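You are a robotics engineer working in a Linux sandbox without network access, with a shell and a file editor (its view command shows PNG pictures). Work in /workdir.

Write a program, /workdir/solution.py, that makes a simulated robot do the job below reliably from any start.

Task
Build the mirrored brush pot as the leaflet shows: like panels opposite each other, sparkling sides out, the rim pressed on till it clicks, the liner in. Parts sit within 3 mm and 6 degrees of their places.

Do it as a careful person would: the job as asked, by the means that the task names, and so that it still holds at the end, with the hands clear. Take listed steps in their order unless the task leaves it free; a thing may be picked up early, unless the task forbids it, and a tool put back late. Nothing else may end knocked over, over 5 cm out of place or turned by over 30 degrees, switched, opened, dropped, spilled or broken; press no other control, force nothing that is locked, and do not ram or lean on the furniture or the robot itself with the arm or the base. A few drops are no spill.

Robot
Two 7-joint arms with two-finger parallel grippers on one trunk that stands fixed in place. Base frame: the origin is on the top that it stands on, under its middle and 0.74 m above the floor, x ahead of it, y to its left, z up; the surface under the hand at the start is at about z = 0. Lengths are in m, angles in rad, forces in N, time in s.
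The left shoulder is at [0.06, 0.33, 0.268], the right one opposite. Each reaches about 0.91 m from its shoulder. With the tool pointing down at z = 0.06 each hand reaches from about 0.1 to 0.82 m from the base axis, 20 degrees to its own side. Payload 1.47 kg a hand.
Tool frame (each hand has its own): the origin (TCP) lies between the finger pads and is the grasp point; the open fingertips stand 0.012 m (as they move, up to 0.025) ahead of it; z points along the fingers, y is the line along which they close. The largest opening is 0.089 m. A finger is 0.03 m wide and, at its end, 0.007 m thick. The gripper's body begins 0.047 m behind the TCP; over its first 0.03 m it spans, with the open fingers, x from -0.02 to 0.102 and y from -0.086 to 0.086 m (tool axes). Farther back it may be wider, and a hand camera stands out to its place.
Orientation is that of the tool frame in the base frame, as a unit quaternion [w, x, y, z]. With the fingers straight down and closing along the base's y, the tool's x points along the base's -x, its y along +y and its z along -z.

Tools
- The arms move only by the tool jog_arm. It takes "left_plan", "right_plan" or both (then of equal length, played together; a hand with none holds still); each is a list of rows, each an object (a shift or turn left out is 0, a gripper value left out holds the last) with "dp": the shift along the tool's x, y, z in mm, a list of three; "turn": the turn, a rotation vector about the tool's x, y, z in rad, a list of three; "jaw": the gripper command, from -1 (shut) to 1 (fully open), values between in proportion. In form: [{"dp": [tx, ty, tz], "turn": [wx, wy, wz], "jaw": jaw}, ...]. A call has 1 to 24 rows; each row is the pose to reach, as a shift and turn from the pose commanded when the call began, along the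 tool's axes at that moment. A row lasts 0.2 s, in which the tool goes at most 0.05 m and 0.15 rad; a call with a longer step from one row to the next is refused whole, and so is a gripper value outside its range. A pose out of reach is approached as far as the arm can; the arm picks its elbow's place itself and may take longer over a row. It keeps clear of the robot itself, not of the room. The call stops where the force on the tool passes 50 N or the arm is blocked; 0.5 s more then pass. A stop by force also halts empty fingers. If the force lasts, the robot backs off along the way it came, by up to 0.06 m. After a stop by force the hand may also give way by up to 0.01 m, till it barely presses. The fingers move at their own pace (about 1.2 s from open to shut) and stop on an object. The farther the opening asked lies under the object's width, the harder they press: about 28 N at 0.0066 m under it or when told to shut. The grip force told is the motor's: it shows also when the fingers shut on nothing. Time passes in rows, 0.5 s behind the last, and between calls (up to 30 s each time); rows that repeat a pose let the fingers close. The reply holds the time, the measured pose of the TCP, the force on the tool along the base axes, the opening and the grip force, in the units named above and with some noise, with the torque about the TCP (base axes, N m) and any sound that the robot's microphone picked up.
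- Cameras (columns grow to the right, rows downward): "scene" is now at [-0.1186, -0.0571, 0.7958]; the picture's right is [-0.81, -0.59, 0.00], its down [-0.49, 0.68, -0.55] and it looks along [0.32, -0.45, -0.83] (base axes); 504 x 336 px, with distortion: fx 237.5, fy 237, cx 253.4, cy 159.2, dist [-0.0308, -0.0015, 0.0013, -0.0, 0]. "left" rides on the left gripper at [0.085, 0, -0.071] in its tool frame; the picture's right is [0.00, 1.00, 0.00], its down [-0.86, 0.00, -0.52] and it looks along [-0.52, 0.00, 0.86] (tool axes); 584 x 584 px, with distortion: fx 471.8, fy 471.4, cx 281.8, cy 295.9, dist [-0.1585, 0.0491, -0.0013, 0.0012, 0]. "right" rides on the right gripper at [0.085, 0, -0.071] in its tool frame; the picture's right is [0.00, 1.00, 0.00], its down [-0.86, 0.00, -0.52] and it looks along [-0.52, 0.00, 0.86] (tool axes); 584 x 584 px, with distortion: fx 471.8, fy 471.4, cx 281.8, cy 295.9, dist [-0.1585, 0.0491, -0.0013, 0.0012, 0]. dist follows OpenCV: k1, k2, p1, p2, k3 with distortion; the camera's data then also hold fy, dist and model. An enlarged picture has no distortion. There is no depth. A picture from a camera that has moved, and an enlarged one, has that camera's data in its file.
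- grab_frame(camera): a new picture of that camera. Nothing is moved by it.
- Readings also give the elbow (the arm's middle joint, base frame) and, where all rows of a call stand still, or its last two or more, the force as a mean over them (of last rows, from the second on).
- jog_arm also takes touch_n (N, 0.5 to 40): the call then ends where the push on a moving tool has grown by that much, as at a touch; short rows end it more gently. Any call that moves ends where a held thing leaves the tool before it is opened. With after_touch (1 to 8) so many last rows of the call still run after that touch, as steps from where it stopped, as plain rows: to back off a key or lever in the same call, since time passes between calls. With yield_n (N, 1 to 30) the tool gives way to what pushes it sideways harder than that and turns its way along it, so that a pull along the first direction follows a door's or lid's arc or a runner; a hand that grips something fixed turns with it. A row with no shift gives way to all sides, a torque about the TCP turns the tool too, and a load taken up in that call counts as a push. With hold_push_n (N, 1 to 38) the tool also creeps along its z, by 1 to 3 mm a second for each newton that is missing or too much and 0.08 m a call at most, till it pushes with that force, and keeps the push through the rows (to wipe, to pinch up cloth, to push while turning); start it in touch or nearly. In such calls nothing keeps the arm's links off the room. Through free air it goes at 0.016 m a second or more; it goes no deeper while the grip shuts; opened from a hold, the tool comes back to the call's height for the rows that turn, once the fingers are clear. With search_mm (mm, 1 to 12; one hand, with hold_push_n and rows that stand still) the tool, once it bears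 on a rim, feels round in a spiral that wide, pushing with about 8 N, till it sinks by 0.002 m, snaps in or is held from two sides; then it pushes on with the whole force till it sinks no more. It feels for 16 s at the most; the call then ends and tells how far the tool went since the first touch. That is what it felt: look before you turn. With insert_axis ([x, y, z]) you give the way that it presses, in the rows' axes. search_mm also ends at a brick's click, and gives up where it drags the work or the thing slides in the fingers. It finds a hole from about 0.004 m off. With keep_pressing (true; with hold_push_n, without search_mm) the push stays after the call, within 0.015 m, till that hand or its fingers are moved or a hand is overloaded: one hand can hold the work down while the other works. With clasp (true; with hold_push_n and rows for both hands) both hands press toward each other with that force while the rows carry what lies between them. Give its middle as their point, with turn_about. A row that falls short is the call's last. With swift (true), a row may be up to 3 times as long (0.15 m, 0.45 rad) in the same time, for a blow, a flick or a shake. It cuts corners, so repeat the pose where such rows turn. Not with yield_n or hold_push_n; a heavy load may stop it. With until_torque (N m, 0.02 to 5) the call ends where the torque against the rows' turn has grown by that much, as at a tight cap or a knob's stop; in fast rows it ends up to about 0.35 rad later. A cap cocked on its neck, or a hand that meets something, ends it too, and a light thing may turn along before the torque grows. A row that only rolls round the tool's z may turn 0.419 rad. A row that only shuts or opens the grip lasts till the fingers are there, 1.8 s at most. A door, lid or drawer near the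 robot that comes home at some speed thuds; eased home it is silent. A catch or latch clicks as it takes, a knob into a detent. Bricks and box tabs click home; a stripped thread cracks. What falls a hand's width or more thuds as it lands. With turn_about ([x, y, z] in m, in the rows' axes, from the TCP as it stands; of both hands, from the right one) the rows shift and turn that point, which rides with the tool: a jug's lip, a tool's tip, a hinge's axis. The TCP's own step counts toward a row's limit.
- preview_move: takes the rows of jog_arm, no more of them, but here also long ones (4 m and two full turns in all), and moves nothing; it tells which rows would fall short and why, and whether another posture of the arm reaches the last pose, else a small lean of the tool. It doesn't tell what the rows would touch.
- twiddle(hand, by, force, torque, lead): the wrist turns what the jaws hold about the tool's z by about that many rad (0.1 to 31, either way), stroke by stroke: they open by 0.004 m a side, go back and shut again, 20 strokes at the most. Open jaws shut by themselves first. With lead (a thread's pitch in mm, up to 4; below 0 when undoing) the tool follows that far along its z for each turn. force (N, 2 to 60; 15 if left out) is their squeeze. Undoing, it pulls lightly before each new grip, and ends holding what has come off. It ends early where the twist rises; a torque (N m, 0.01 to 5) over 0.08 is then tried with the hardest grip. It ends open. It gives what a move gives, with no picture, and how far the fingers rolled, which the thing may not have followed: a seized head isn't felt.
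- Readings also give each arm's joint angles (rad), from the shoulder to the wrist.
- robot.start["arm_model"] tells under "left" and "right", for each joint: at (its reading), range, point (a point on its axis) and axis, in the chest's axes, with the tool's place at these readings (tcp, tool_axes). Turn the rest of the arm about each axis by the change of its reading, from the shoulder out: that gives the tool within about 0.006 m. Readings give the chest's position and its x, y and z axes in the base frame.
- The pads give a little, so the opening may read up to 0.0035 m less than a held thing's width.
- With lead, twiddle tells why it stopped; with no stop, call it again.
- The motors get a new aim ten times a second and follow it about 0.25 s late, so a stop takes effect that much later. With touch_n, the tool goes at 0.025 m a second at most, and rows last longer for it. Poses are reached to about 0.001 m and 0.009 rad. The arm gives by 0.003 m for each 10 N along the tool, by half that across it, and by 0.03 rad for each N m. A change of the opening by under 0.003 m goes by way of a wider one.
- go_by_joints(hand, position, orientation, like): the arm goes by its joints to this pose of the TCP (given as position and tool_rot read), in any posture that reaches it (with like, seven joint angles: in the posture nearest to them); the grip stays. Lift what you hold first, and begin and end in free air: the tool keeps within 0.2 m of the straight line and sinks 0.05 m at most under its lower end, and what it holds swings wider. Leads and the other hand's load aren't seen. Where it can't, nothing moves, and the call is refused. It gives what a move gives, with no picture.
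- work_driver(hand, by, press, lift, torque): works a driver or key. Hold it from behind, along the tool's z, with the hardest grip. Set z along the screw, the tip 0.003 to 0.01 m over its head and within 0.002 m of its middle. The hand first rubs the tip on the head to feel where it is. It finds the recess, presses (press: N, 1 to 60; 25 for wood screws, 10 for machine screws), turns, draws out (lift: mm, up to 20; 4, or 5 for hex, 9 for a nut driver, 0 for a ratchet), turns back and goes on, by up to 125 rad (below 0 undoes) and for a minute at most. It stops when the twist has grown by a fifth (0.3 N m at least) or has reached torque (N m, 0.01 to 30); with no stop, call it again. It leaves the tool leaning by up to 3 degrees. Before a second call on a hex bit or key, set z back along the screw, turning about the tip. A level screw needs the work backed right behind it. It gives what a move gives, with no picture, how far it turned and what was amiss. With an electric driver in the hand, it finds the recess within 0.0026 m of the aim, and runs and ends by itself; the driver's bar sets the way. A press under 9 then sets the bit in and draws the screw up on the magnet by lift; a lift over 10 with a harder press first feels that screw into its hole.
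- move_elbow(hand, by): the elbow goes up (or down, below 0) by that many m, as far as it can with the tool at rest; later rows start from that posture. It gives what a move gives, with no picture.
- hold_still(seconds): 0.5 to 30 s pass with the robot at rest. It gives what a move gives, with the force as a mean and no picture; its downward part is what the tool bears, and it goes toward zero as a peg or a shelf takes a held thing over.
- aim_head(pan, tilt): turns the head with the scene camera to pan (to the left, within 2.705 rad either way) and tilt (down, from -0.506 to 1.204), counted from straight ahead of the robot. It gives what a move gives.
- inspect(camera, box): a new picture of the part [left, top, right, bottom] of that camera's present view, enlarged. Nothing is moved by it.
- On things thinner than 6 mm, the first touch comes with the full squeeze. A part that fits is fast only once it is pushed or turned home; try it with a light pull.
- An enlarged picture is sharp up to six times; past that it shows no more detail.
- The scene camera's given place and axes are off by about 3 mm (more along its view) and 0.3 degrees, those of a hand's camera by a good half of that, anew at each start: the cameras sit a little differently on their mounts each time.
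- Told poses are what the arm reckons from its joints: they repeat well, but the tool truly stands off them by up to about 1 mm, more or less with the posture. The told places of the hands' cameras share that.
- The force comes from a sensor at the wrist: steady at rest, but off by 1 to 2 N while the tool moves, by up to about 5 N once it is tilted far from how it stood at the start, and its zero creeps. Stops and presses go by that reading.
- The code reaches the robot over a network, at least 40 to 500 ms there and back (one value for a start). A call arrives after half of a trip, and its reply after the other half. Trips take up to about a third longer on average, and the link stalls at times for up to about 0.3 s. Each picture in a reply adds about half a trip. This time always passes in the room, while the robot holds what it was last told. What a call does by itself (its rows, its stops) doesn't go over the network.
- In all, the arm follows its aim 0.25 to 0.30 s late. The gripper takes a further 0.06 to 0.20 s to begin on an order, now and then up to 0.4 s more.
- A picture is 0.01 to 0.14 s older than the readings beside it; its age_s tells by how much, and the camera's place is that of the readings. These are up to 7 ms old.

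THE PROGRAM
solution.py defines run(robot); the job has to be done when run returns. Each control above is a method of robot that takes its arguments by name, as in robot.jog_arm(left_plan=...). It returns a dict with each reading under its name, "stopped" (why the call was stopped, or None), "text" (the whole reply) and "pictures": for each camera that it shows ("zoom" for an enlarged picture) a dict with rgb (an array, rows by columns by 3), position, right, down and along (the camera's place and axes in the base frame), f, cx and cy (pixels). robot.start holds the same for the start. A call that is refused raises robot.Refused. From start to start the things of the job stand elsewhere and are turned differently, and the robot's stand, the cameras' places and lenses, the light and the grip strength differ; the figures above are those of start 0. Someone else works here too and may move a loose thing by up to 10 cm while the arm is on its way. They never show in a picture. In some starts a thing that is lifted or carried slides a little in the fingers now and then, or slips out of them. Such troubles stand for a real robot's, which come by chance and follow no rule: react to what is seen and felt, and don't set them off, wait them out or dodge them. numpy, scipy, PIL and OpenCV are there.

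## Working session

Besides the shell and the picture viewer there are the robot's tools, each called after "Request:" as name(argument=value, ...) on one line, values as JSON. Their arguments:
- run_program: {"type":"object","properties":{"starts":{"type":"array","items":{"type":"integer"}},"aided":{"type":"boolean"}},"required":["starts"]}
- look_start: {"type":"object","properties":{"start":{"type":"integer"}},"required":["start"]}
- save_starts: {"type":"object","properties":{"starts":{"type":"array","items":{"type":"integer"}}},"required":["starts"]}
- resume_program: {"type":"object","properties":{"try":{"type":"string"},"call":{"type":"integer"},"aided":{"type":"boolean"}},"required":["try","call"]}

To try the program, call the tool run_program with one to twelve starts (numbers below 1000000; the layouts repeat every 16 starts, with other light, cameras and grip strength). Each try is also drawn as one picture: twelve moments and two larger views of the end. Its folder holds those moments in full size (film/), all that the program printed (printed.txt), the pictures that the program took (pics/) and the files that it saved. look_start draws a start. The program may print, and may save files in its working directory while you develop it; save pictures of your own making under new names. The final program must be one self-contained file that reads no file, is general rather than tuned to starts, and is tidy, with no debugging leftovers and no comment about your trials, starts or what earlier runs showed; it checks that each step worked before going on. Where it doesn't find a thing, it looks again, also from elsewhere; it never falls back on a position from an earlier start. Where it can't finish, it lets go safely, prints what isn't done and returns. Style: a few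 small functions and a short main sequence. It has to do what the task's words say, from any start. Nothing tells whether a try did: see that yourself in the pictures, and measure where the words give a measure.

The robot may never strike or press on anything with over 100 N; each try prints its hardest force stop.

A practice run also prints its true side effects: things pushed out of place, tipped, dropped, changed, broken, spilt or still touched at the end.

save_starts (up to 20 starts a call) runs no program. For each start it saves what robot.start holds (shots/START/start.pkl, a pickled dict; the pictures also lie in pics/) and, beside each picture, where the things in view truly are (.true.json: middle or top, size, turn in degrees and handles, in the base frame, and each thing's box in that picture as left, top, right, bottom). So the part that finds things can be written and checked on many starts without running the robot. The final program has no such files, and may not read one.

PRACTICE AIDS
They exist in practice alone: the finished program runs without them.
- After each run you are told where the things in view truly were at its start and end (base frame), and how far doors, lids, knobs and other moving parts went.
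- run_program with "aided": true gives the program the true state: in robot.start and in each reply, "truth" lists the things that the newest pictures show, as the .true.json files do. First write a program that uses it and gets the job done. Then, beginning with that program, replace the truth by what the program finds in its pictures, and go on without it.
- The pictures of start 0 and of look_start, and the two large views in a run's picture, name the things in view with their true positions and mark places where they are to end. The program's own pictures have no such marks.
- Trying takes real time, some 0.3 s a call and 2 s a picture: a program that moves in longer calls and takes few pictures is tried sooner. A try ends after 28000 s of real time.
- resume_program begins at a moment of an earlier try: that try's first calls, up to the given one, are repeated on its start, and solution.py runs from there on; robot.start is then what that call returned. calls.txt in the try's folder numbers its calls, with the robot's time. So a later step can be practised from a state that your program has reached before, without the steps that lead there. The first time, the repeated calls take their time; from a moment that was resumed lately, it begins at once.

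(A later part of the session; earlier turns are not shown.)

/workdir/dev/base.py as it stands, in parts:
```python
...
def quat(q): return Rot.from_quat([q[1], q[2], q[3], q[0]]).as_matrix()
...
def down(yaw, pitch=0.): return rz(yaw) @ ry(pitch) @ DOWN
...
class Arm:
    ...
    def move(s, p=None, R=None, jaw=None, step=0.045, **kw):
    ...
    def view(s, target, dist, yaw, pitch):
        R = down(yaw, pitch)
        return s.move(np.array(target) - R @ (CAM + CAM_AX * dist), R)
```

View /workdir/runs/002_start0/film.png

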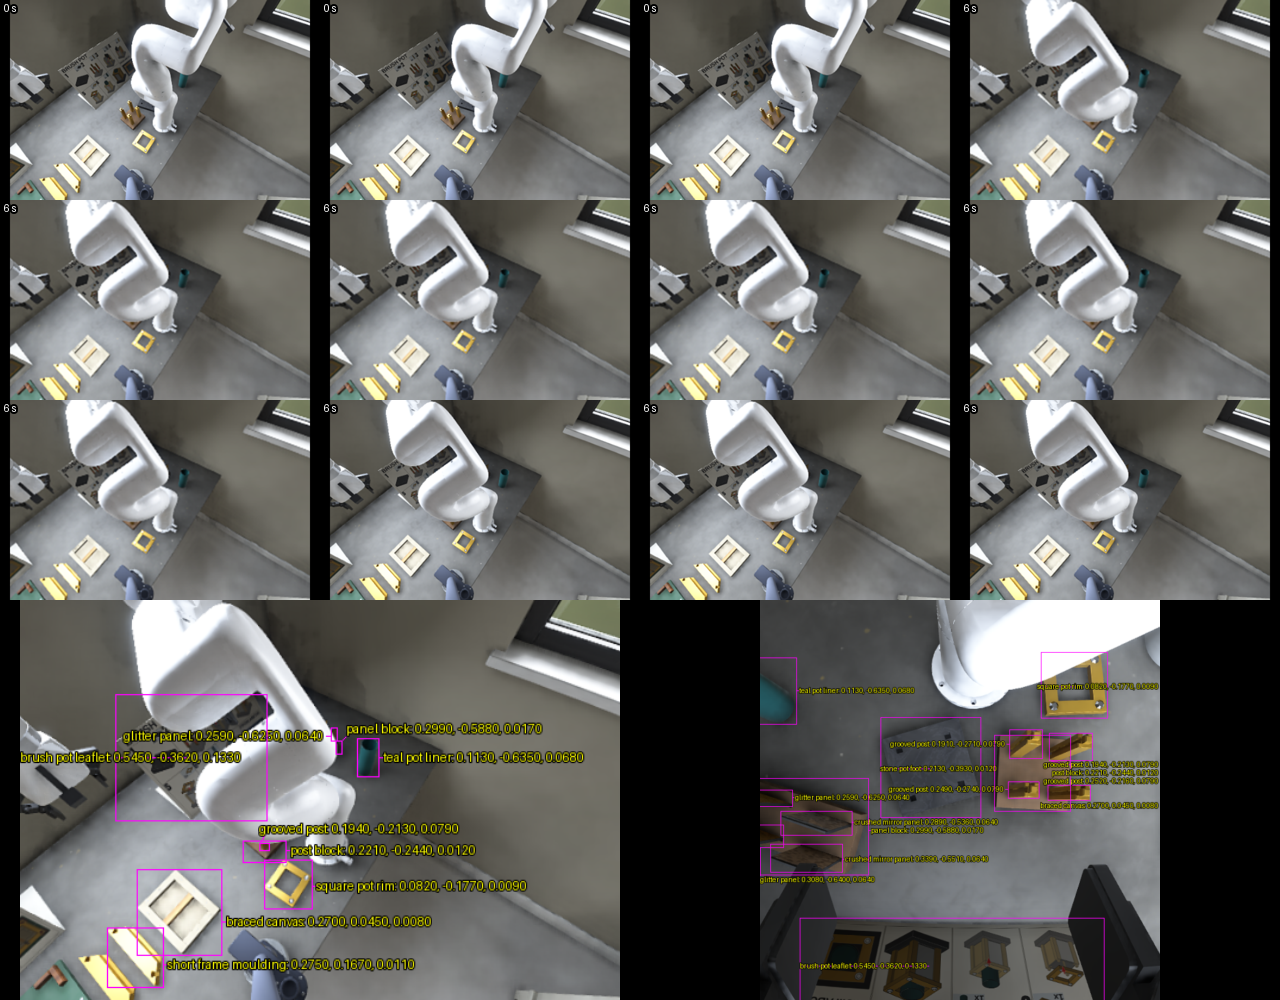

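```bash
cd /workdir; python3 -c "
from PIL import Image
W=Image.new('RGB',(1752,876))
W.paste(Image.open('runs/002_start0/pics/003_right.png').rotate(180).resize((876,876),Image.LANCZOS),(0,0))
W.paste(Image.open('runs/002_start0/pics/008_right.png').rotate(180).resize((876,876),Image.LANCZOS),(876,0))
W.save('/tmp/v.png')"
```

```text
(no output)
```

View /tmp/v.png

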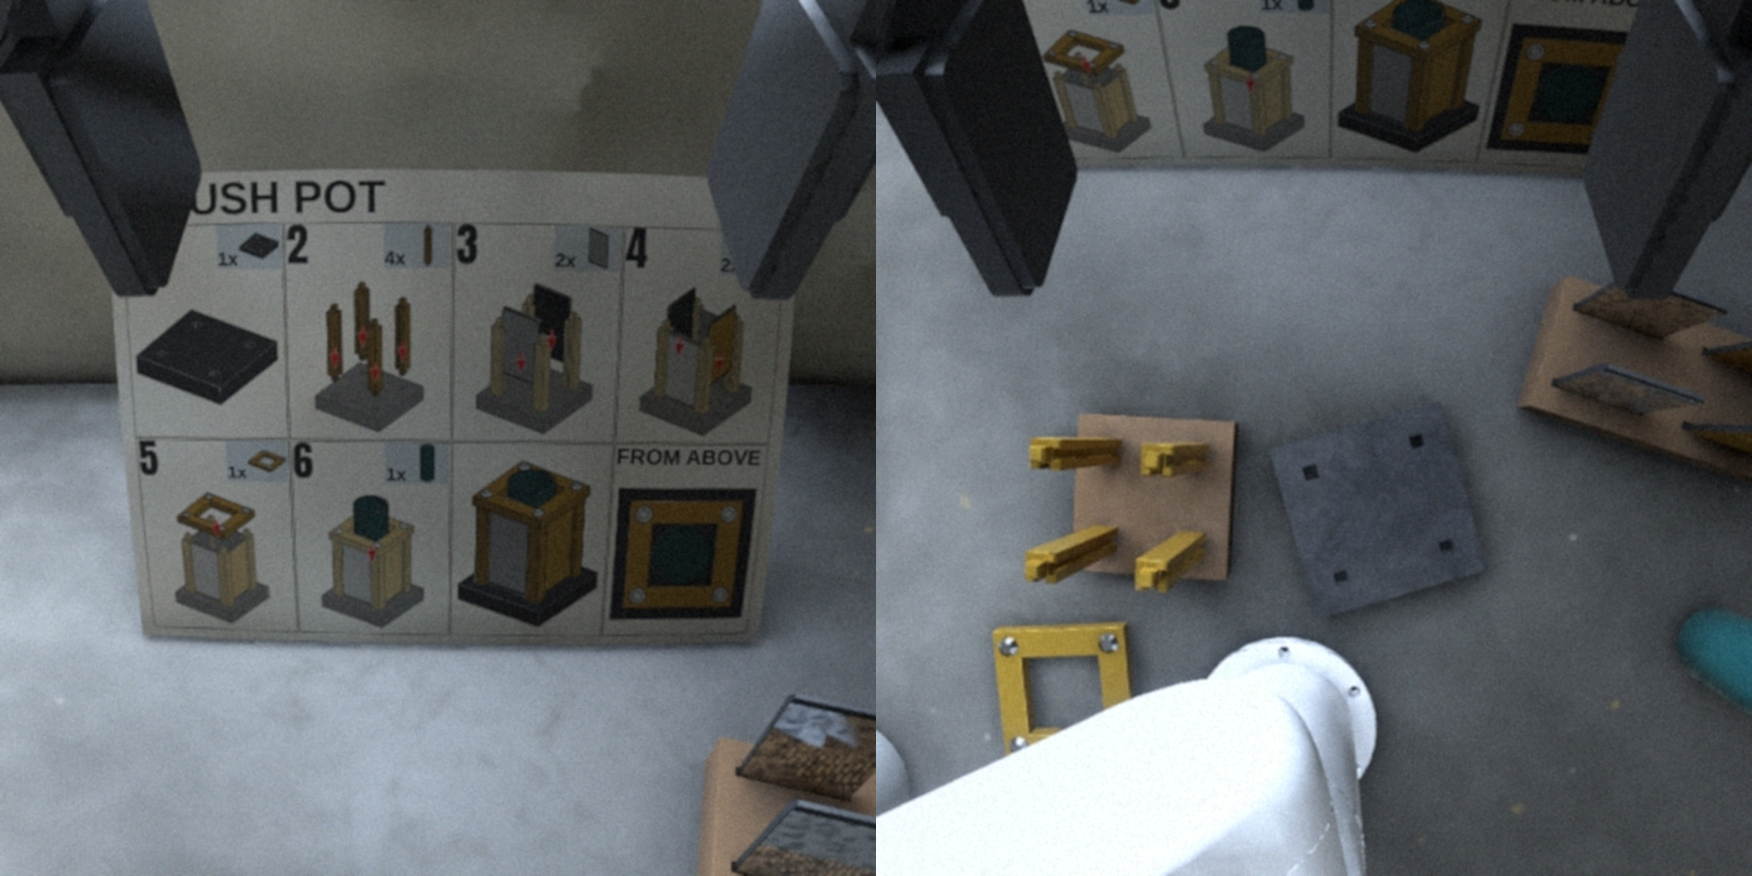

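```bash
cd /workdir; cat >> dev/base.py <<'E'

def project(pic, P):
    d = np.atleast_2d(P) - pic['position']
    z = d @ pic['along']; x = d @ pic['right'] / z; y = d @ pic['down'] / z
    if 'dist' in pic:
        k1, k2, p1, p2, k3 = pic['dist']; r2 = x * x + y * y
        k = 1 + r2 * (k1 + r2 * (k2 + r2 * k3))
        x, y = x * k + 2 * p1 * x * y + p2 * (r2 + 2 * x * x), y * k + p1 * (r2 + 2 * y * y) + 2 * p2 * x * y
    return np.stack([pic['f'] * x + pic['cx'], pic.get('fy', pic['f']) * y + pic['cy']], -1)

def camnow(a):
    p0 = a.robot.start['pictures'][a.hand]
    R0 = quat(a.robot.start[a.hand + '_tool_rot']); t0 = np.array(a.robot.start[a.hand + '_position'])
    c = dict(p0); M = a.R @ R0.T
    c['position'] = a.p + M @ (p0['position'] - t0)
    for k in ('right', 'down', 'along'): c[k] = M @ p0[k]
    return c

def zoom(a, P, size):
    c = camnow(a); u, v = project(c, np.array(P, float))[0]
    h = max(size / 2 * c['f'] / ((np.array(P) - c['position']) @ c['along']), 20)
    u = np.clip(u, h, 584 - h); v = np.clip(v, h, 584 - h)
    r = a.robot.inspect(camera=a.hand, box=[int(u - h), int(v - h), int(u + h), int(v + h)])
    print('zoom', P, size, (u, v, h), r['text'])
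    return r['pictures']['zoom']
E
cat > dev/e1.py <<'E'
def run(robot):
    a = Arm(robot)
    a.move([0.25, -0.55, 0.38], down(0, 0))
    a.move([0.28, -0.36, 0.40], down(0, -0.4))
    for box in ([70,130,220,280],[170,130,320,280],[280,130,430,280],[370,130,520,280],[70,250,220,400],[170,250,320,400],[280,250,430,400],[370,250,520,400]):
        robot.inspect(camera='right', box=box)
    r = a.view([0.221, -0.244, 0.145], 0.2, 0, 0.543); print(r['stopped'], a.p)
    robot.grab_frame(camera='right')
    for P in ([0.194, -0.213, 0.14], [0.191, -0.271, 0.14], [0.252, -0.216, 0.14], [0.249, -0.274, 0.14]):
        zoom(a, P, 0.04)
    r = a.view([0.213, -0.393, 0.024], 0.3, 0, 0.543); print(r['stopped'], a.p)
    zoom(a, [0.213, -0.393, 0.024], 0.16)
    r = a.view([0.299, -0.588, 0.1], 0.27, -0.3, 0.2); print(r['stopped'], a.p)
    zoom(a, [0.299, -0.588, 0.07], 0.22)
    r = a.view([0.299, -0.588, 0.1], 0.27, -0.3, 0.543); print(r['stopped'], a.p)
    zoom(a, [0.299, -0.588, 0.07], 0.22)
    r = a.view([0.299, -0.588, 0.1], 0.3, -0.3, 0.9); print(r['stopped'], a.p)
    zoom(a, [0.299, -0.588, 0.07], 0.22)
    a.move([0.28, -0.36, 0.40], down(0, 0))
    r = a.view([0.221, -0.244, 0.08], 0.3, 1.2, -0.1); print(r['stopped'], a.p)
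    zoom(a, [0.221, -0.244, 0.08], 0.18)
    a.move([0.28, -0.2, 0.35], down(1.2, 0))
    r = a.view([0.082, -0.177, 0.01], 0.33, 1.57, 0.8); print(r['stopped'], a.p)
    zoom(a, [0.082, -0.177, 0.01], 0.13)
E
cat dev/base.py dev/e1.py > solution.py
cat > dev/sheet.py <<'E'
import sys,glob
from PIL import Image, ImageDraw, ImageOps
import argparse
ap=argparse.ArgumentParser(); ap.add_argument('files',nargs='+'); ap.add_argument('-c',type=int,default=3); ap.add_argument('-s',type=int,default=584); ap.add_argument('-r',action='store_true'); ap.add_argument('-a',action='store_true'); ap.add_argument('-o',default='/tmp/v.png')
a=ap.parse_args()
n=len(a.files); W=Image.new('RGB',(a.s*min(a.c,n),a.s*((n+a.c-1)//a.c)))
for i,f in enumerate(a.files):
    im=Image.open(f).convert('RGB')
    if a.r: im=im.rotate(180)
    if a.a: im=ImageOps.autocontrast(im,cutoff=0.5,preserve_tone=True)
    k=a.s/max(im.size); im=im.resize((int(im.size[0]*k),int(im.size[1]*k)),Image.LANCZOS)
    ImageDraw.Draw(im).text((3,3),f[-40:],fill=(255,0,255))
    W.paste(im,(a.s*(i%a.c),a.s*(i//a.c)))
W.save(a.o)
E
```

```text
(no output)
```

Request:
run_program(starts=[0], aided=true)

```text
start 0: the program ran to its end; ended at 26 s after 30 calls; force stops 0; side effects: none; picture: runs/003_start0/film.png
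truly, at the start (base frame, m): stone pot foot middle [0.213, -0.393, 0.012], turned 106.0 degrees; grooved post middle [0.194, -0.213, 0.079], turned 177.0 degrees; crushed mirror panel middle [0.289, -0.536, 0.064], turned -107.0 degrees; grooved post middle [0.191, -0.271, 0.079], turned 177.0 degrees; glitter panel middle [0.259, -0.625, 0.064], turned -107.0 degrees; grooved post middle [0.252, -0.216, 0.079], turned 177.0 degrees; crushed mirror panel middle [0.339, -0.551, 0.064], turned -107.0 degrees; grooved post middle [0.249, -0.274, 0.079], turned 177.0 degrees; glitter panel middle [0.308, -0.64, 0.064], turned -107.0 degrees; teal pot liner middle [0.113, -0.635, 0.068], turned -17.0 degrees; square pot rim middle [0.082, -0.177, 0.009], turned -176.0 degrees; braced canvas middle [0.27, 0.045, 0.008], turned 0.0 degrees; short frame moulding middle [0.275, 0.167, 0.011], turned -180.0 degrees; brush pot leaflet middle [0.545, -0.362, 0.133], turned -91.0 degrees; panel block middle [0.299, -0.588, 0.017], turned -107.0 degrees; short frame moulding middle [0.275, 0.245, 0.011], turned -180.0 degrees
truly, at the end (base frame, m): stone pot foot middle [0.213, -0.393, 0.012], turned 106.0 degrees; grooved post middle [0.194, -0.213, 0.079], turned 177.0 degrees; crushed mirror panel middle [0.289, -0.536, 0.064], turned -107.0 degrees; grooved post middle [0.191, -0.271, 0.079], turned 177.0 degrees; glitter panel middle [0.259, -0.625, 0.064], turned -107.0 degrees; grooved post middle [0.252, -0.216, 0.079], turned 177.0 degrees; crushed mirror panel middle [0.339, -0.551, 0.064], turned -107.0 degrees; grooved post middle [0.249, -0.274, 0.079], turned 177.0 degrees; glitter panel middle [0.308, -0.64, 0.064], turned -107.0 degrees; teal pot liner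 middle [0.113, -0.635, 0.068], turned -17.0 degrees; square pot rim middle [0.082, -0.177, 0.009], turned -176.0 degrees; post block middle [0.221, -0.244, 0.012], turned -93.0 degrees; braced canvas middle [0.27, 0.045, 0.008], turned 0.0 degrees; short frame moulding middle [0.275, 0.167, 0.011], turned -180.0 degrees; brush pot leaflet middle [0.545, -0.362, 0.133], turned -91.0 degrees
None [ 0.2567 -0.2427  0.2415]
zoom [0.194, -0.213, 0.14] 0.04 (np.float64(349.32202848516005), np.float64(235.8403707409226), np.float64(46.02316326902525)) 6.22 times; it has an f, cx and cy of its own
zoom [0.191, -0.271, 0.14] 0.04 (np.float64(216.52684866933419), np.float64(228.70136283004433), np.float64(46.09421068654803)) 6.21 times; it has an f, cx and cy of its own
zoom [0.252, -0.216, 0.14] 0.04 (np.float64(342.1279694795997), np.float64(368.3948490292029), np.float64(46.02474152867417)) 6.19 times; it has an f, cx and cy of its own
zoom [0.249, -0.274, 0.14] 0.04 (np.float64(209.499733817169), np.float64(361.3243526126589), np.float64(46.095793822860934)) 6.18 times; it has an f, cx and cy of its own
None [ 0.2488 -0.3933  0.2192]
zoom [0.213, -0.393, 0.024] 0.16 (np.float64(279.91219002065736), np.float64(296.0628053908297), np.float64(126.45717565255205)) 2.25 times; it has an f, cx and cy of its own
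None [ 0.2795 -0.5804  0.2682]
zoom [0.299, -0.588, 0.07] 0.22 (np.float64(282.58686813500515), np.float64(279.42005636026926), np.float64(174.68159112988138)) 1.59 times; it has an f, cx and cy of its own
None [ 0.3336 -0.5993  0.2664]
zoom [0.299, -0.588, 0.07] 0.22 (np.float64(282.73919070365343), np.float64(293.900003380723), np.float64(173.2655375809399)) 1.61 times; it has an f, cx and cy of its own
None [ 0.3932 -0.617   0.2699]
zoom [0.299, -0.588, 0.07] 0.22 (np.float64(282.4590652598125), np.float64(311.57694553764946), np.float64(159.79816339304367)) 1.75 times; it has an f, cx and cy of its own
None [ 0.1894 -0.3262  0.2567]
zoom [0.221, -0.244, 0.08] 0.18 (np.float64(283.9293967858344), np.float64(297.43246969894864), np.float64(142.68635157691713)) 1.98 times; it has an f, cx and cy of its own
None [ 0.0828 -0.0858  0.2197]
zoom [0.082, -0.177, 0.01] 0.13 (np.float64(283.9899971270461), np.float64(299.5441902885786), np.float64(93.06582004768231)) 3.08 times; it has an f, cx and cy of its own
```

```bash
cd /workdir; F=(runs/003_start0/pics/*zoom.png); python3 dev/sheet.py -r -a -c 4 -s 500 ${F[@]:0:8}; python3 dev/sheet.py -r -a -c 3 -o /tmp/v2.png ${F[@]:8:6};  python3 dev/sheet.py -r -a -c 3 -o /tmp/v3.png ${F[@]:13:6}
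```

```text
(no output)
```

View /tmp/v.png

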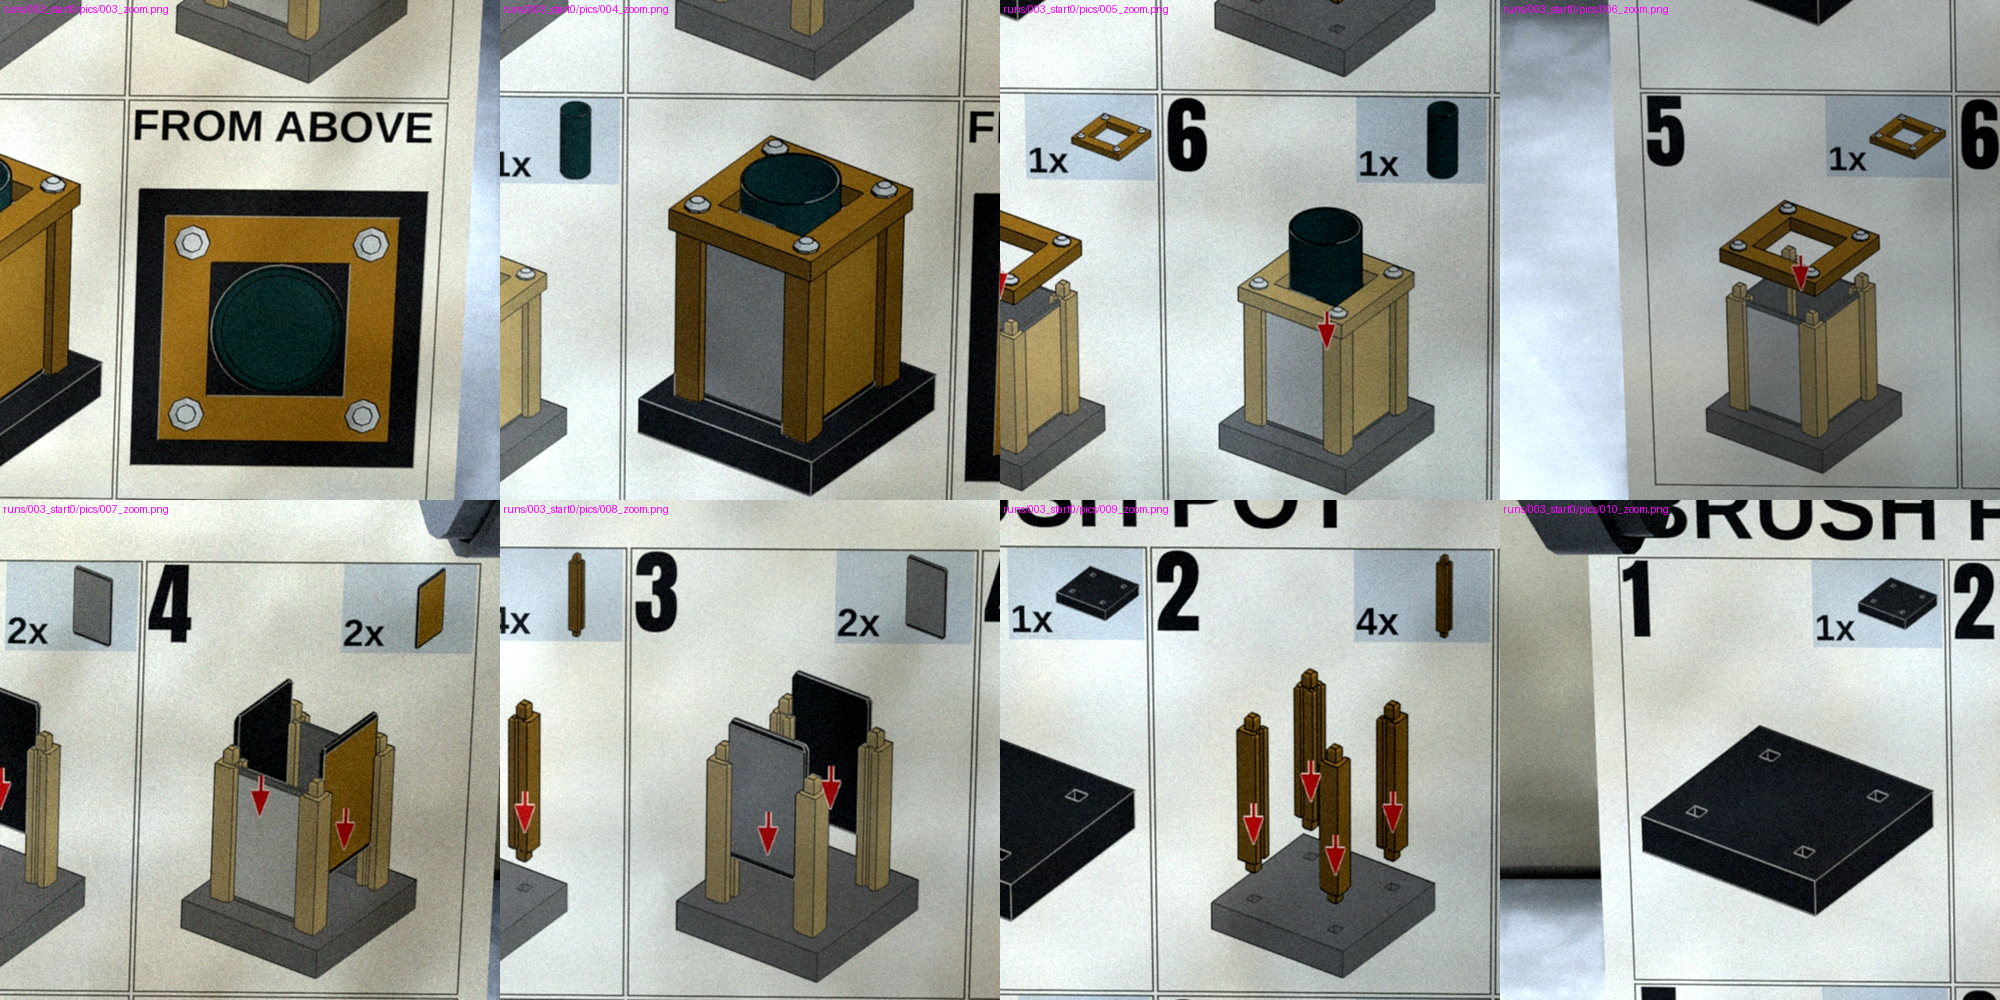

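View /tmp/v2.png

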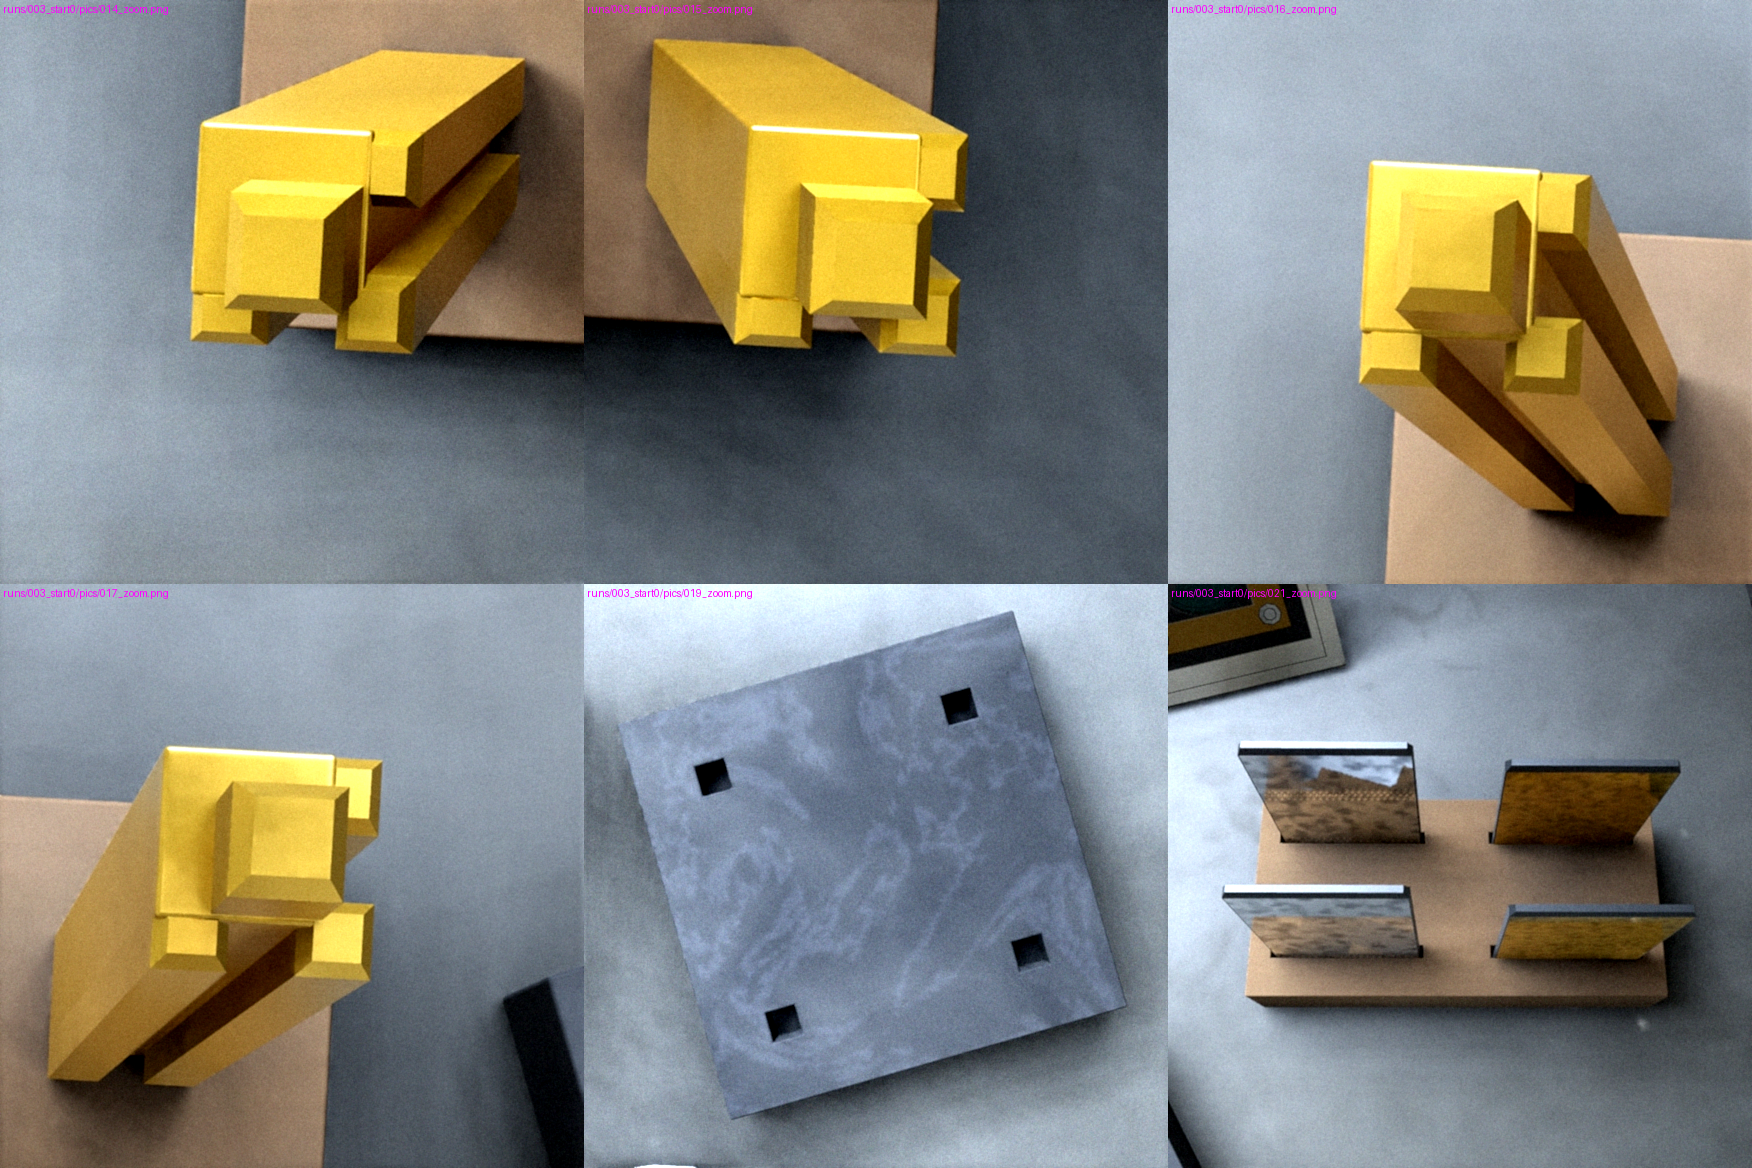

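View /tmp/v3.png

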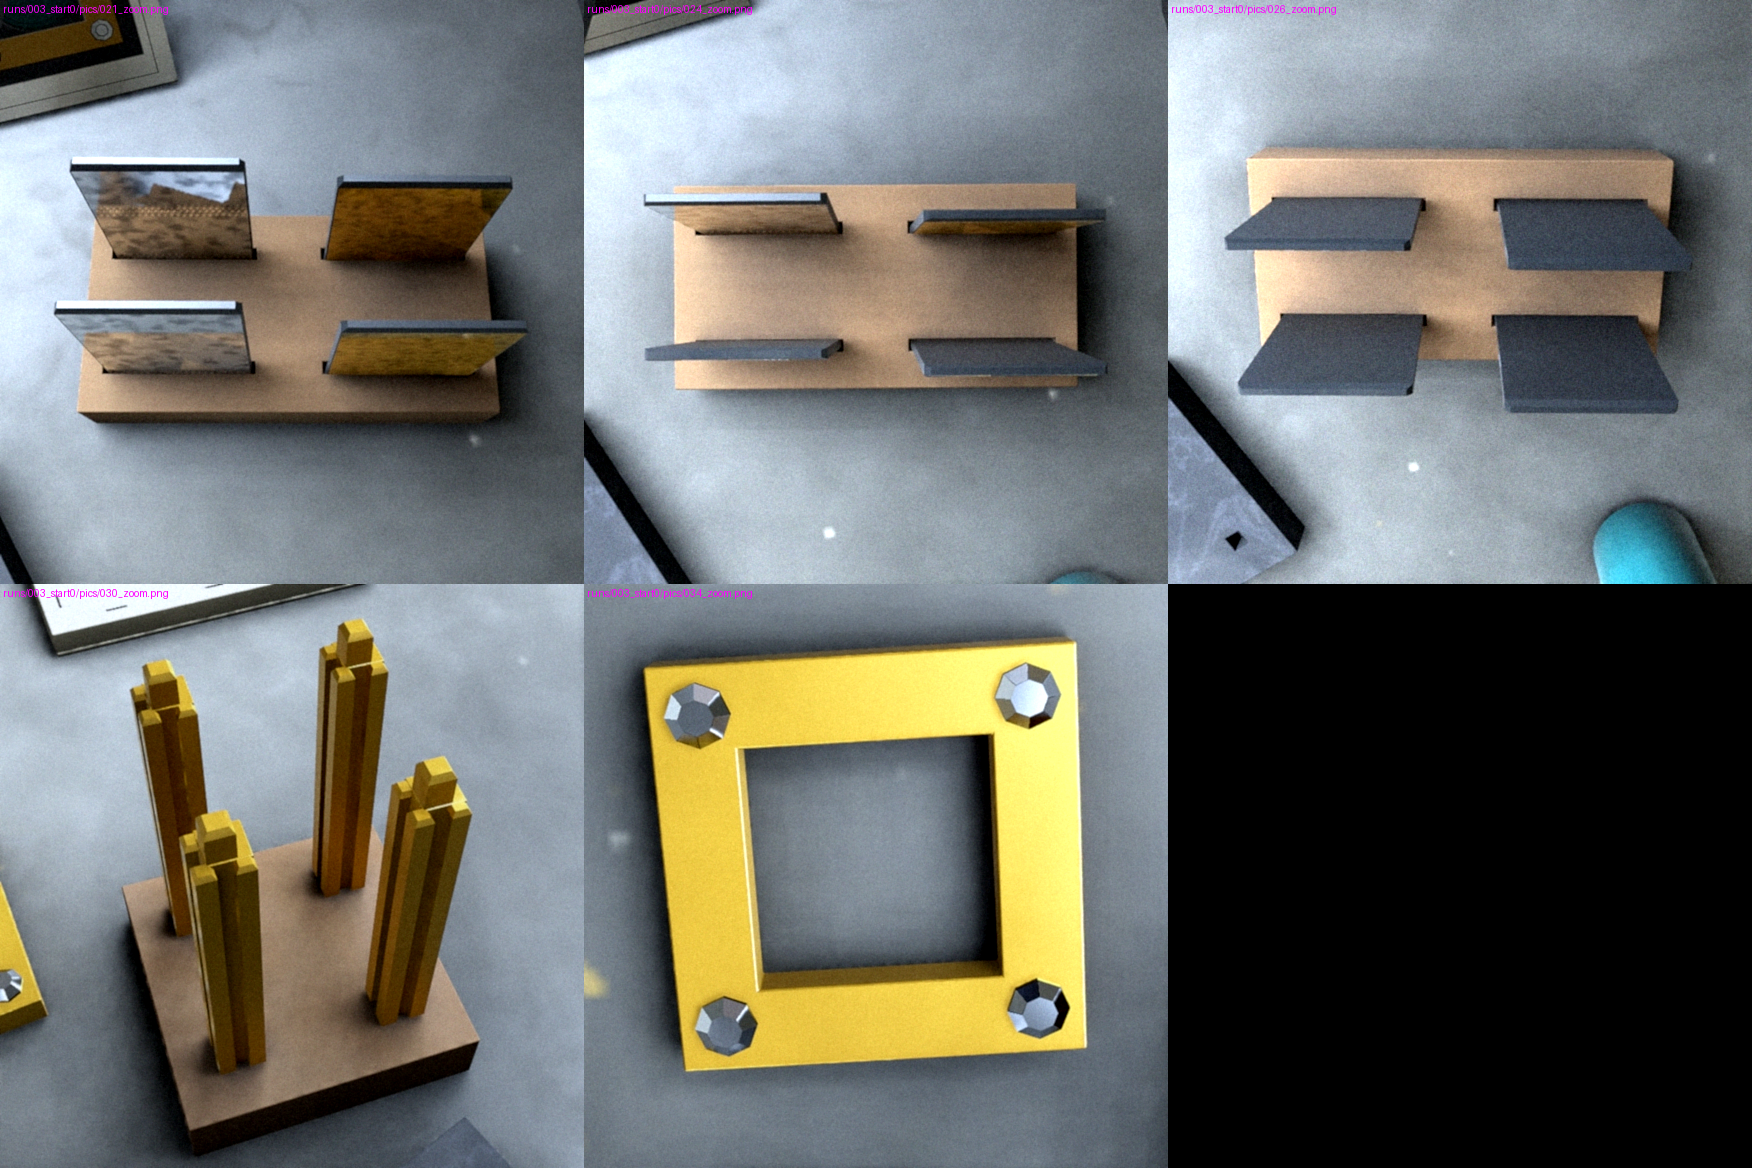

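```bash
cd /workdir; cat > dev/e1.py <<'E'
import time
def rows_to(a, poses):
    return [dict(dp=list(a.R.T @ (np.array(p) - a.p) * 1000), turn=list(Rot.from_matrix(a.R.T @ R).as_rotvec())) for p, R in poses]
def run(robot):
    a = Arm(robot)
    print([m for m in dir(robot)])
    a.move([0.30, -0.55, 0.33], down(0, 0))
    a.move([0.33, -0.33, 0.33], down(0, 0))
    for yaw in (0, 1.57, 3.1, -1.57):
        t = time.time()
        r = robot.preview_move(right_plan=rows_to(a, [([0.06 + d, -0.33, 0.14], down(yaw)) for d in (0.27, 0.22, 0.2, 0.18, 0.16, 0.14, 0.12, 0.10)]))
        print(yaw, time.time() - t, {k: v for k, v in r.items() if k not in ('truth', 'text')})
E
cat dev/base.py dev/e1.py > solution.py; grep -h -o '"name": "post block[^}]*' shots/*/pics/*scene.true.json | head -2; python3 - <<'E'
import json
for s in range(16):
    T=json.load(open(f'/workdir/shots/{s}/pics/000_scene.true.json'))['things']
    print(s,[(t['name'][:4],t['yaw'],t['tilt']) for t in T if 'panel' in t['name'] or 'post' in t['name']], set(tuple(t['size']) for t in T if 'pot ' in t['name'] and 'leaf' not in t['name']))
E
```

```text
"name": "post block", "centre": [0.146, -0.079, 0.012], "size": [0.104, 0.104, 0.024], "yaw": -88.0, "tilt": 0, "foot_top_z": [0.0, 0.024], "box": [221, 257, 298, 326]
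"name": "post block", "centre": [0.061, -0.469, 0.012], "size": [0.104, 0.104, 0.024], "yaw": -73.0, "tilt": 0, "foot_top_z": [0.0, 0.024], "box": [247, 138, 268, 169]
0 [('groo', 177.0, 0), ('crus', -107.0, 2), ('groo', 177.0, 0), ('glit', -107.0, 2), ('groo', 177.0, 0), ('crus', -107.0, 2), ('groo', 177.0, 0), ('glit', -107.0, 2), ('pane', -107.0, 0)] {(0.094, 0.094, 0.018), (0.054, 0.054, 0.136), (0.116, 0.116, 0.024)}
1 [('groo', -178.0, 0), ('crus', -62.0, 2), ('groo', -178.0, 0), ('glit', -62.0, 2), ('groo', -178.0, 0), ('crus', -62.0, 2), ('groo', -178.0, 0), ('glit', -62.0, 2), ('pane', -62.0, 0), ('post', -88.0, 0)] {(0.094, 0.094, 0.018), (0.054, 0.054, 0.136), (0.116, 0.116, 0.024)}
2 [('groo', 180.0, 0), ('crus', -68.0, 2), ('groo', 180.0, 0), ('glit', -68.0, 2), ('groo', 180.0, 0), ('crus', -68.0, 2), ('groo', 180.0, 0), ('glit', -68.0, 2), ('pane', -68.0, 0), ('post', -90.0, 0)] {(0.094, 0.094, 0.018), (0.054, 0.054, 0.136), (0.116, 0.116, 0.024)}
3 [('groo', 178.0, 0), ('crus', -85.0, 2), ('groo', 178.0, 0), ('glit', -85.0, 2), ('groo', 178.0, 0), ('crus', -85.0, 2), ('groo', 178.0, 0), ('glit', -85.0, 2), ('post', -92.0, 0), ('pane', -85.0, 0)] {(0.094, 0.094, 0.018), (0.054, 0.054, 0.136), (0.116, 0.116, 0.024)}
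4 [('groo', 174.0, 0), ('crus', -81.0, 2), ('groo', 174.0, 0), ('glit', -81.0, 2), ('groo', 174.0, 0), ('crus', -81.0, 2), ('groo', 174.0, 0), ('glit', -81.0, 2), ('pane', -81.0, 0), ('post', -96.0, 0)] {(0.094, 0.094, 0.018), (0.054, 0.054, 0.136), (0.116, 0.116, 0.024)}
5 [('groo', 172.0, 0), ('crus', -56.0, 2), ('groo', 172.0, 0), ('glit', -56.0, 2), ('groo', 172.0, 0), ('crus', -56.0, 2), ('groo', 172.0, 0), ('glit', -56.0, 2), ('post', -98.0, 0), ('pane', -56.0, 0)] {(0.094, 0.094, 0.018), (0.054, 0.054, 0.136), (0.116, 0.116, 0.024)}
6 [('groo', -168.0, 0), ('crus', -82.0, 2), ('groo', -168.0, 0), ('glit', -82.0, 2), ('groo', -168.0, 0), ('crus', -82.0, 2), ('groo', -168.0, 0), ('glit', -82.0, 2), ('post', -78.0, 0), ('pane', -82.0, 0)] {(0.094, 0.094, 0.018), (0.054, 0.054, 0.136), (0.116, 0.116, 0.024)}
7 [('groo', 175.0, 0), ('crus', -108.0, 2), ('groo', 175.0, 0), ('glit', -108.0, 2), ('groo', 175.0, 0), ('crus', -108.0, 2), ('groo', 175.0, 0), ('glit', -108.0, 2), ('pane', -108.0, 0), ('post', -95.0, 0)] {(0.094, 0.094, 0.018), (0.054, 0.054, 0.136), (0.116, 0.116, 0.024)}
8 [('groo', 175.0, 0), ('crus', -67.0, 2), ('groo', 175.0, 0), ('glit', -67.0, 2), ('groo', 175.0, 0), ('crus', -67.0, 2), ('groo', 175.0, 0), ('glit', -67.0, 2), ('pane', -67.0, 0), ('post', -95.0, 0)] {(0.094, 0.094, 0.018), (0.054, 0.054, 0.136), (0.116, 0.116, 0.024)}
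9 [('groo', 180.0, 0), ('crus', -78.0, 2), ('groo', 180.0, 0), ('glit', -78.0, 2), ('groo', 180.0, 0), ('crus', -78.0, 2), ('groo', 180.0, 0), ('glit', -78.0, 2), ('post', -90.0, 0), ('pane', -78.0, 0)] {(0.094, 0.094, 0.018), (0.054, 0.054, 0.136), (0.116, 0.116, 0.024)}
10 [('groo', -163.0, 0), ('crus', -93.0, 2), ('groo', -163.0, 0), ('glit', -93.0, 2), ('crus', -93.0, 2), ('groo', -163.0, 0), ('glit', -93.0, 2), ('pane', -93.0, 0), ('post', -73.0, 0)] {(0.094, 0.094, 0.018), (0.054, 0.054, 0.136), (0.116, 0.116, 0.024)}
11 [('groo', 176.0, 0), ('crus', -118.0, 2), ('groo', 176.0, 0), ('glit', -118.0, 2), ('groo', 176.0, 0), ('crus', -118.0, 2), ('groo', 176.0, 0), ('glit', -118.0, 2), ('pane', -118.0, 0), ('post', -94.0, 0)] {(0.094, 0.094, 0.018), (0.054, 0.054, 0.136), (0.116, 0.116, 0.024)}
12 [('groo', 170.0, 0), ('crus', -73.0, 2), ('groo', 170.0, 0), ('glit', -73.0, 2), ('groo', 170.0, 0), ('crus', -73.0, 2), ('groo', 170.0, 0), ('glit', -73.0, 2), ('pane', -73.0, 0)] {(0.094, 0.094, 0.018), (0.054, 0.054, 0.136), (0.116, 0.116, 0.024)}
13 [('groo', -179.0, 0), ('crus', -93.0, 2), ('groo', -179.0, 0), ('glit', -93.0, 2), ('groo', -179.0, 0), ('crus', -93.0, 2), ('groo', -179.0, 0), ('glit', -93.0, 2), ('post', -89.0, 0), ('pane', -93.0, 0)] {(0.094, 0.094, 0.018), (0.054, 0.054, 0.136), (0.116, 0.116, 0.024)}
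14 [('groo', 178.0, 0), ('crus', -97.0, 2), ('groo', 178.0, 0), ('glit', -97.0, 2), ('groo', 178.0, 0), ('crus', -97.0, 2), ('groo', 178.0, 0), ('glit', -97.0, 2), ('pane', -97.0, 0), ('post', -92.0, 0)] {(0.094, 0.094, 0.018), (0.054, 0.054, 0.136), (0.116, 0.116, 0.024)}
15 [('groo', -174.0, 0), ('crus', -78.0, 2), ('groo', -174.0, 0), ('glit', -78.0, 2), ('groo', -174.0, 0), ('crus', -78.0, 2), ('groo', -174.0, 0), ('glit', -78.0, 2), ('pane', -78.0, 0), ('post', -84.0, 0)] {(0.094, 0.094, 0.018), (0.054, 0.054, 0.136), (0.116, 0.116, 0.024)}
```

Request:
run_program(starts=[0])

```text
start 0: the program ran to its end; ended at 4 s after 6 calls; force stops 0; side effects: none; picture: runs/004_start0/film.png
truly, at the start (base frame, m): stone pot foot middle [0.213, -0.393, 0.012], turned 106.0 degrees; grooved post middle [0.194, -0.213, 0.079], turned 177.0 degrees; crushed mirror panel middle [0.289, -0.536, 0.064], turned -107.0 degrees; grooved post middle [0.191, -0.271, 0.079], turned 177.0 degrees; glitter panel middle [0.259, -0.625, 0.064], turned -107.0 degrees; grooved post middle [0.252, -0.216, 0.079], turned 177.0 degrees; crushed mirror panel middle [0.339, -0.551, 0.064], turned -107.0 degrees; grooved post middle [0.249, -0.274, 0.079], turned 177.0 degrees; glitter panel middle [0.308, -0.64, 0.064], turned -107.0 degrees; teal pot liner middle [0.113, -0.635, 0.068], turned -17.0 degrees; square pot rim middle [0.082, -0.177, 0.009], turned -176.0 degrees; braced canvas middle [0.27, 0.045, 0.008], turned 0.0 degrees; short frame moulding middle [0.275, 0.167, 0.011], turned -180.0 degrees; brush pot leaflet middle [0.545, -0.362, 0.133], turned -91.0 degrees; panel block middle [0.299, -0.588, 0.017], turned -107.0 degrees; short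 frame moulding middle [0.275, 0.245, 0.011], turned -180.0 degrees
truly, at the end (base frame, m): stone pot foot middle [0.213, -0.393, 0.012], turned 106.0 degrees; grooved post middle [0.194, -0.213, 0.079], turned 177.0 degrees; crushed mirror panel middle [0.289, -0.536, 0.064], turned -107.0 degrees; glitter panel middle [0.259, -0.625, 0.064], turned -107.0 degrees; grooved post middle [0.252, -0.216, 0.079], turned 177.0 degrees; crushed mirror panel middle [0.339, -0.551, 0.064], turned -107.0 degrees; grooved post middle [0.249, -0.274, 0.079], turned 177.0 degrees; glitter panel middle [0.308, -0.64, 0.064], turned -107.0 degrees; teal pot liner middle [0.113, -0.635, 0.068], turned -17.0 degrees; brush pot leaflet middle [0.545, -0.362, 0.133], turned -91.0 degrees; post block middle [0.221, -0.244, 0.012], turned -93.0 degrees; braced canvas middle [0.27, 0.045, 0.008], turned 0.0 degrees; short frame moulding middle [0.275, 0.167, 0.011], turned -180.0 degrees; panel block middle [0.299, -0.588, 0.017], turned -107.0 degrees; short frame moulding middle [0.275, 0.245, 0.011], turned -180.0 degrees
['Refused', '__class__', '__delattr__', '__dict__', '__dir__', '__doc__', '__eq__', '__firstlineno__', '__format__', '__ge__', '__getattr__', '__getattribute__', '__getstate__', '__gt__', '__hash__', '__init__', '__init_subclass__', '__le__', '__lt__', '__module__', '__ne__', '__new__', '__reduce__', '__reduce_ex__', '__repr__', '__setattr__', '__sizeof__', '__static_attributes__', '__str__', '__subclasshook__', '__weakref__', '_answer', '_n', 'start']
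0 0.2773318290710449 {'stopped': None, 'right hand would fall short': "row 5, 6, 7, 8 (row 5: the arm would meet the robot's body; short by 0.02 m and 0.0 rad; no clear posture reaches the last pose from here)", 'pictures': {}}
1.57 0.5244653224945068 {'stopped': None, 'right hand would fall short': "row 6, 7, 8 (row 6: the arm would meet the robot's body; short by 0.014 m and 0.0 rad; no clear posture reaches the last pose from here)", 'pictures': {}}
3.1 0.5305957794189453 {'stopped': None, 'right hand would fall short': "row 7, 8 (row 7: the arm would meet the robot's body; short by 0.009 m and 0.0 rad; no clear posture reaches the last pose from here; it does with the tool turned by [-0.175, 0.192, 0.0] rad about the base axes)", 'pictures': {}}
-1.57 0.27433228492736816 {'stopped': None, 'right hand would fall short': 'row 1, 2, 3, 4, 5, 6, 7, 8 (row 1: joint 2, 7 at its end (1 is at the shoulder); short by 0.048 m and 0.384 rad; no clear posture reaches the last pose from here)', 'pictures': {}}
```

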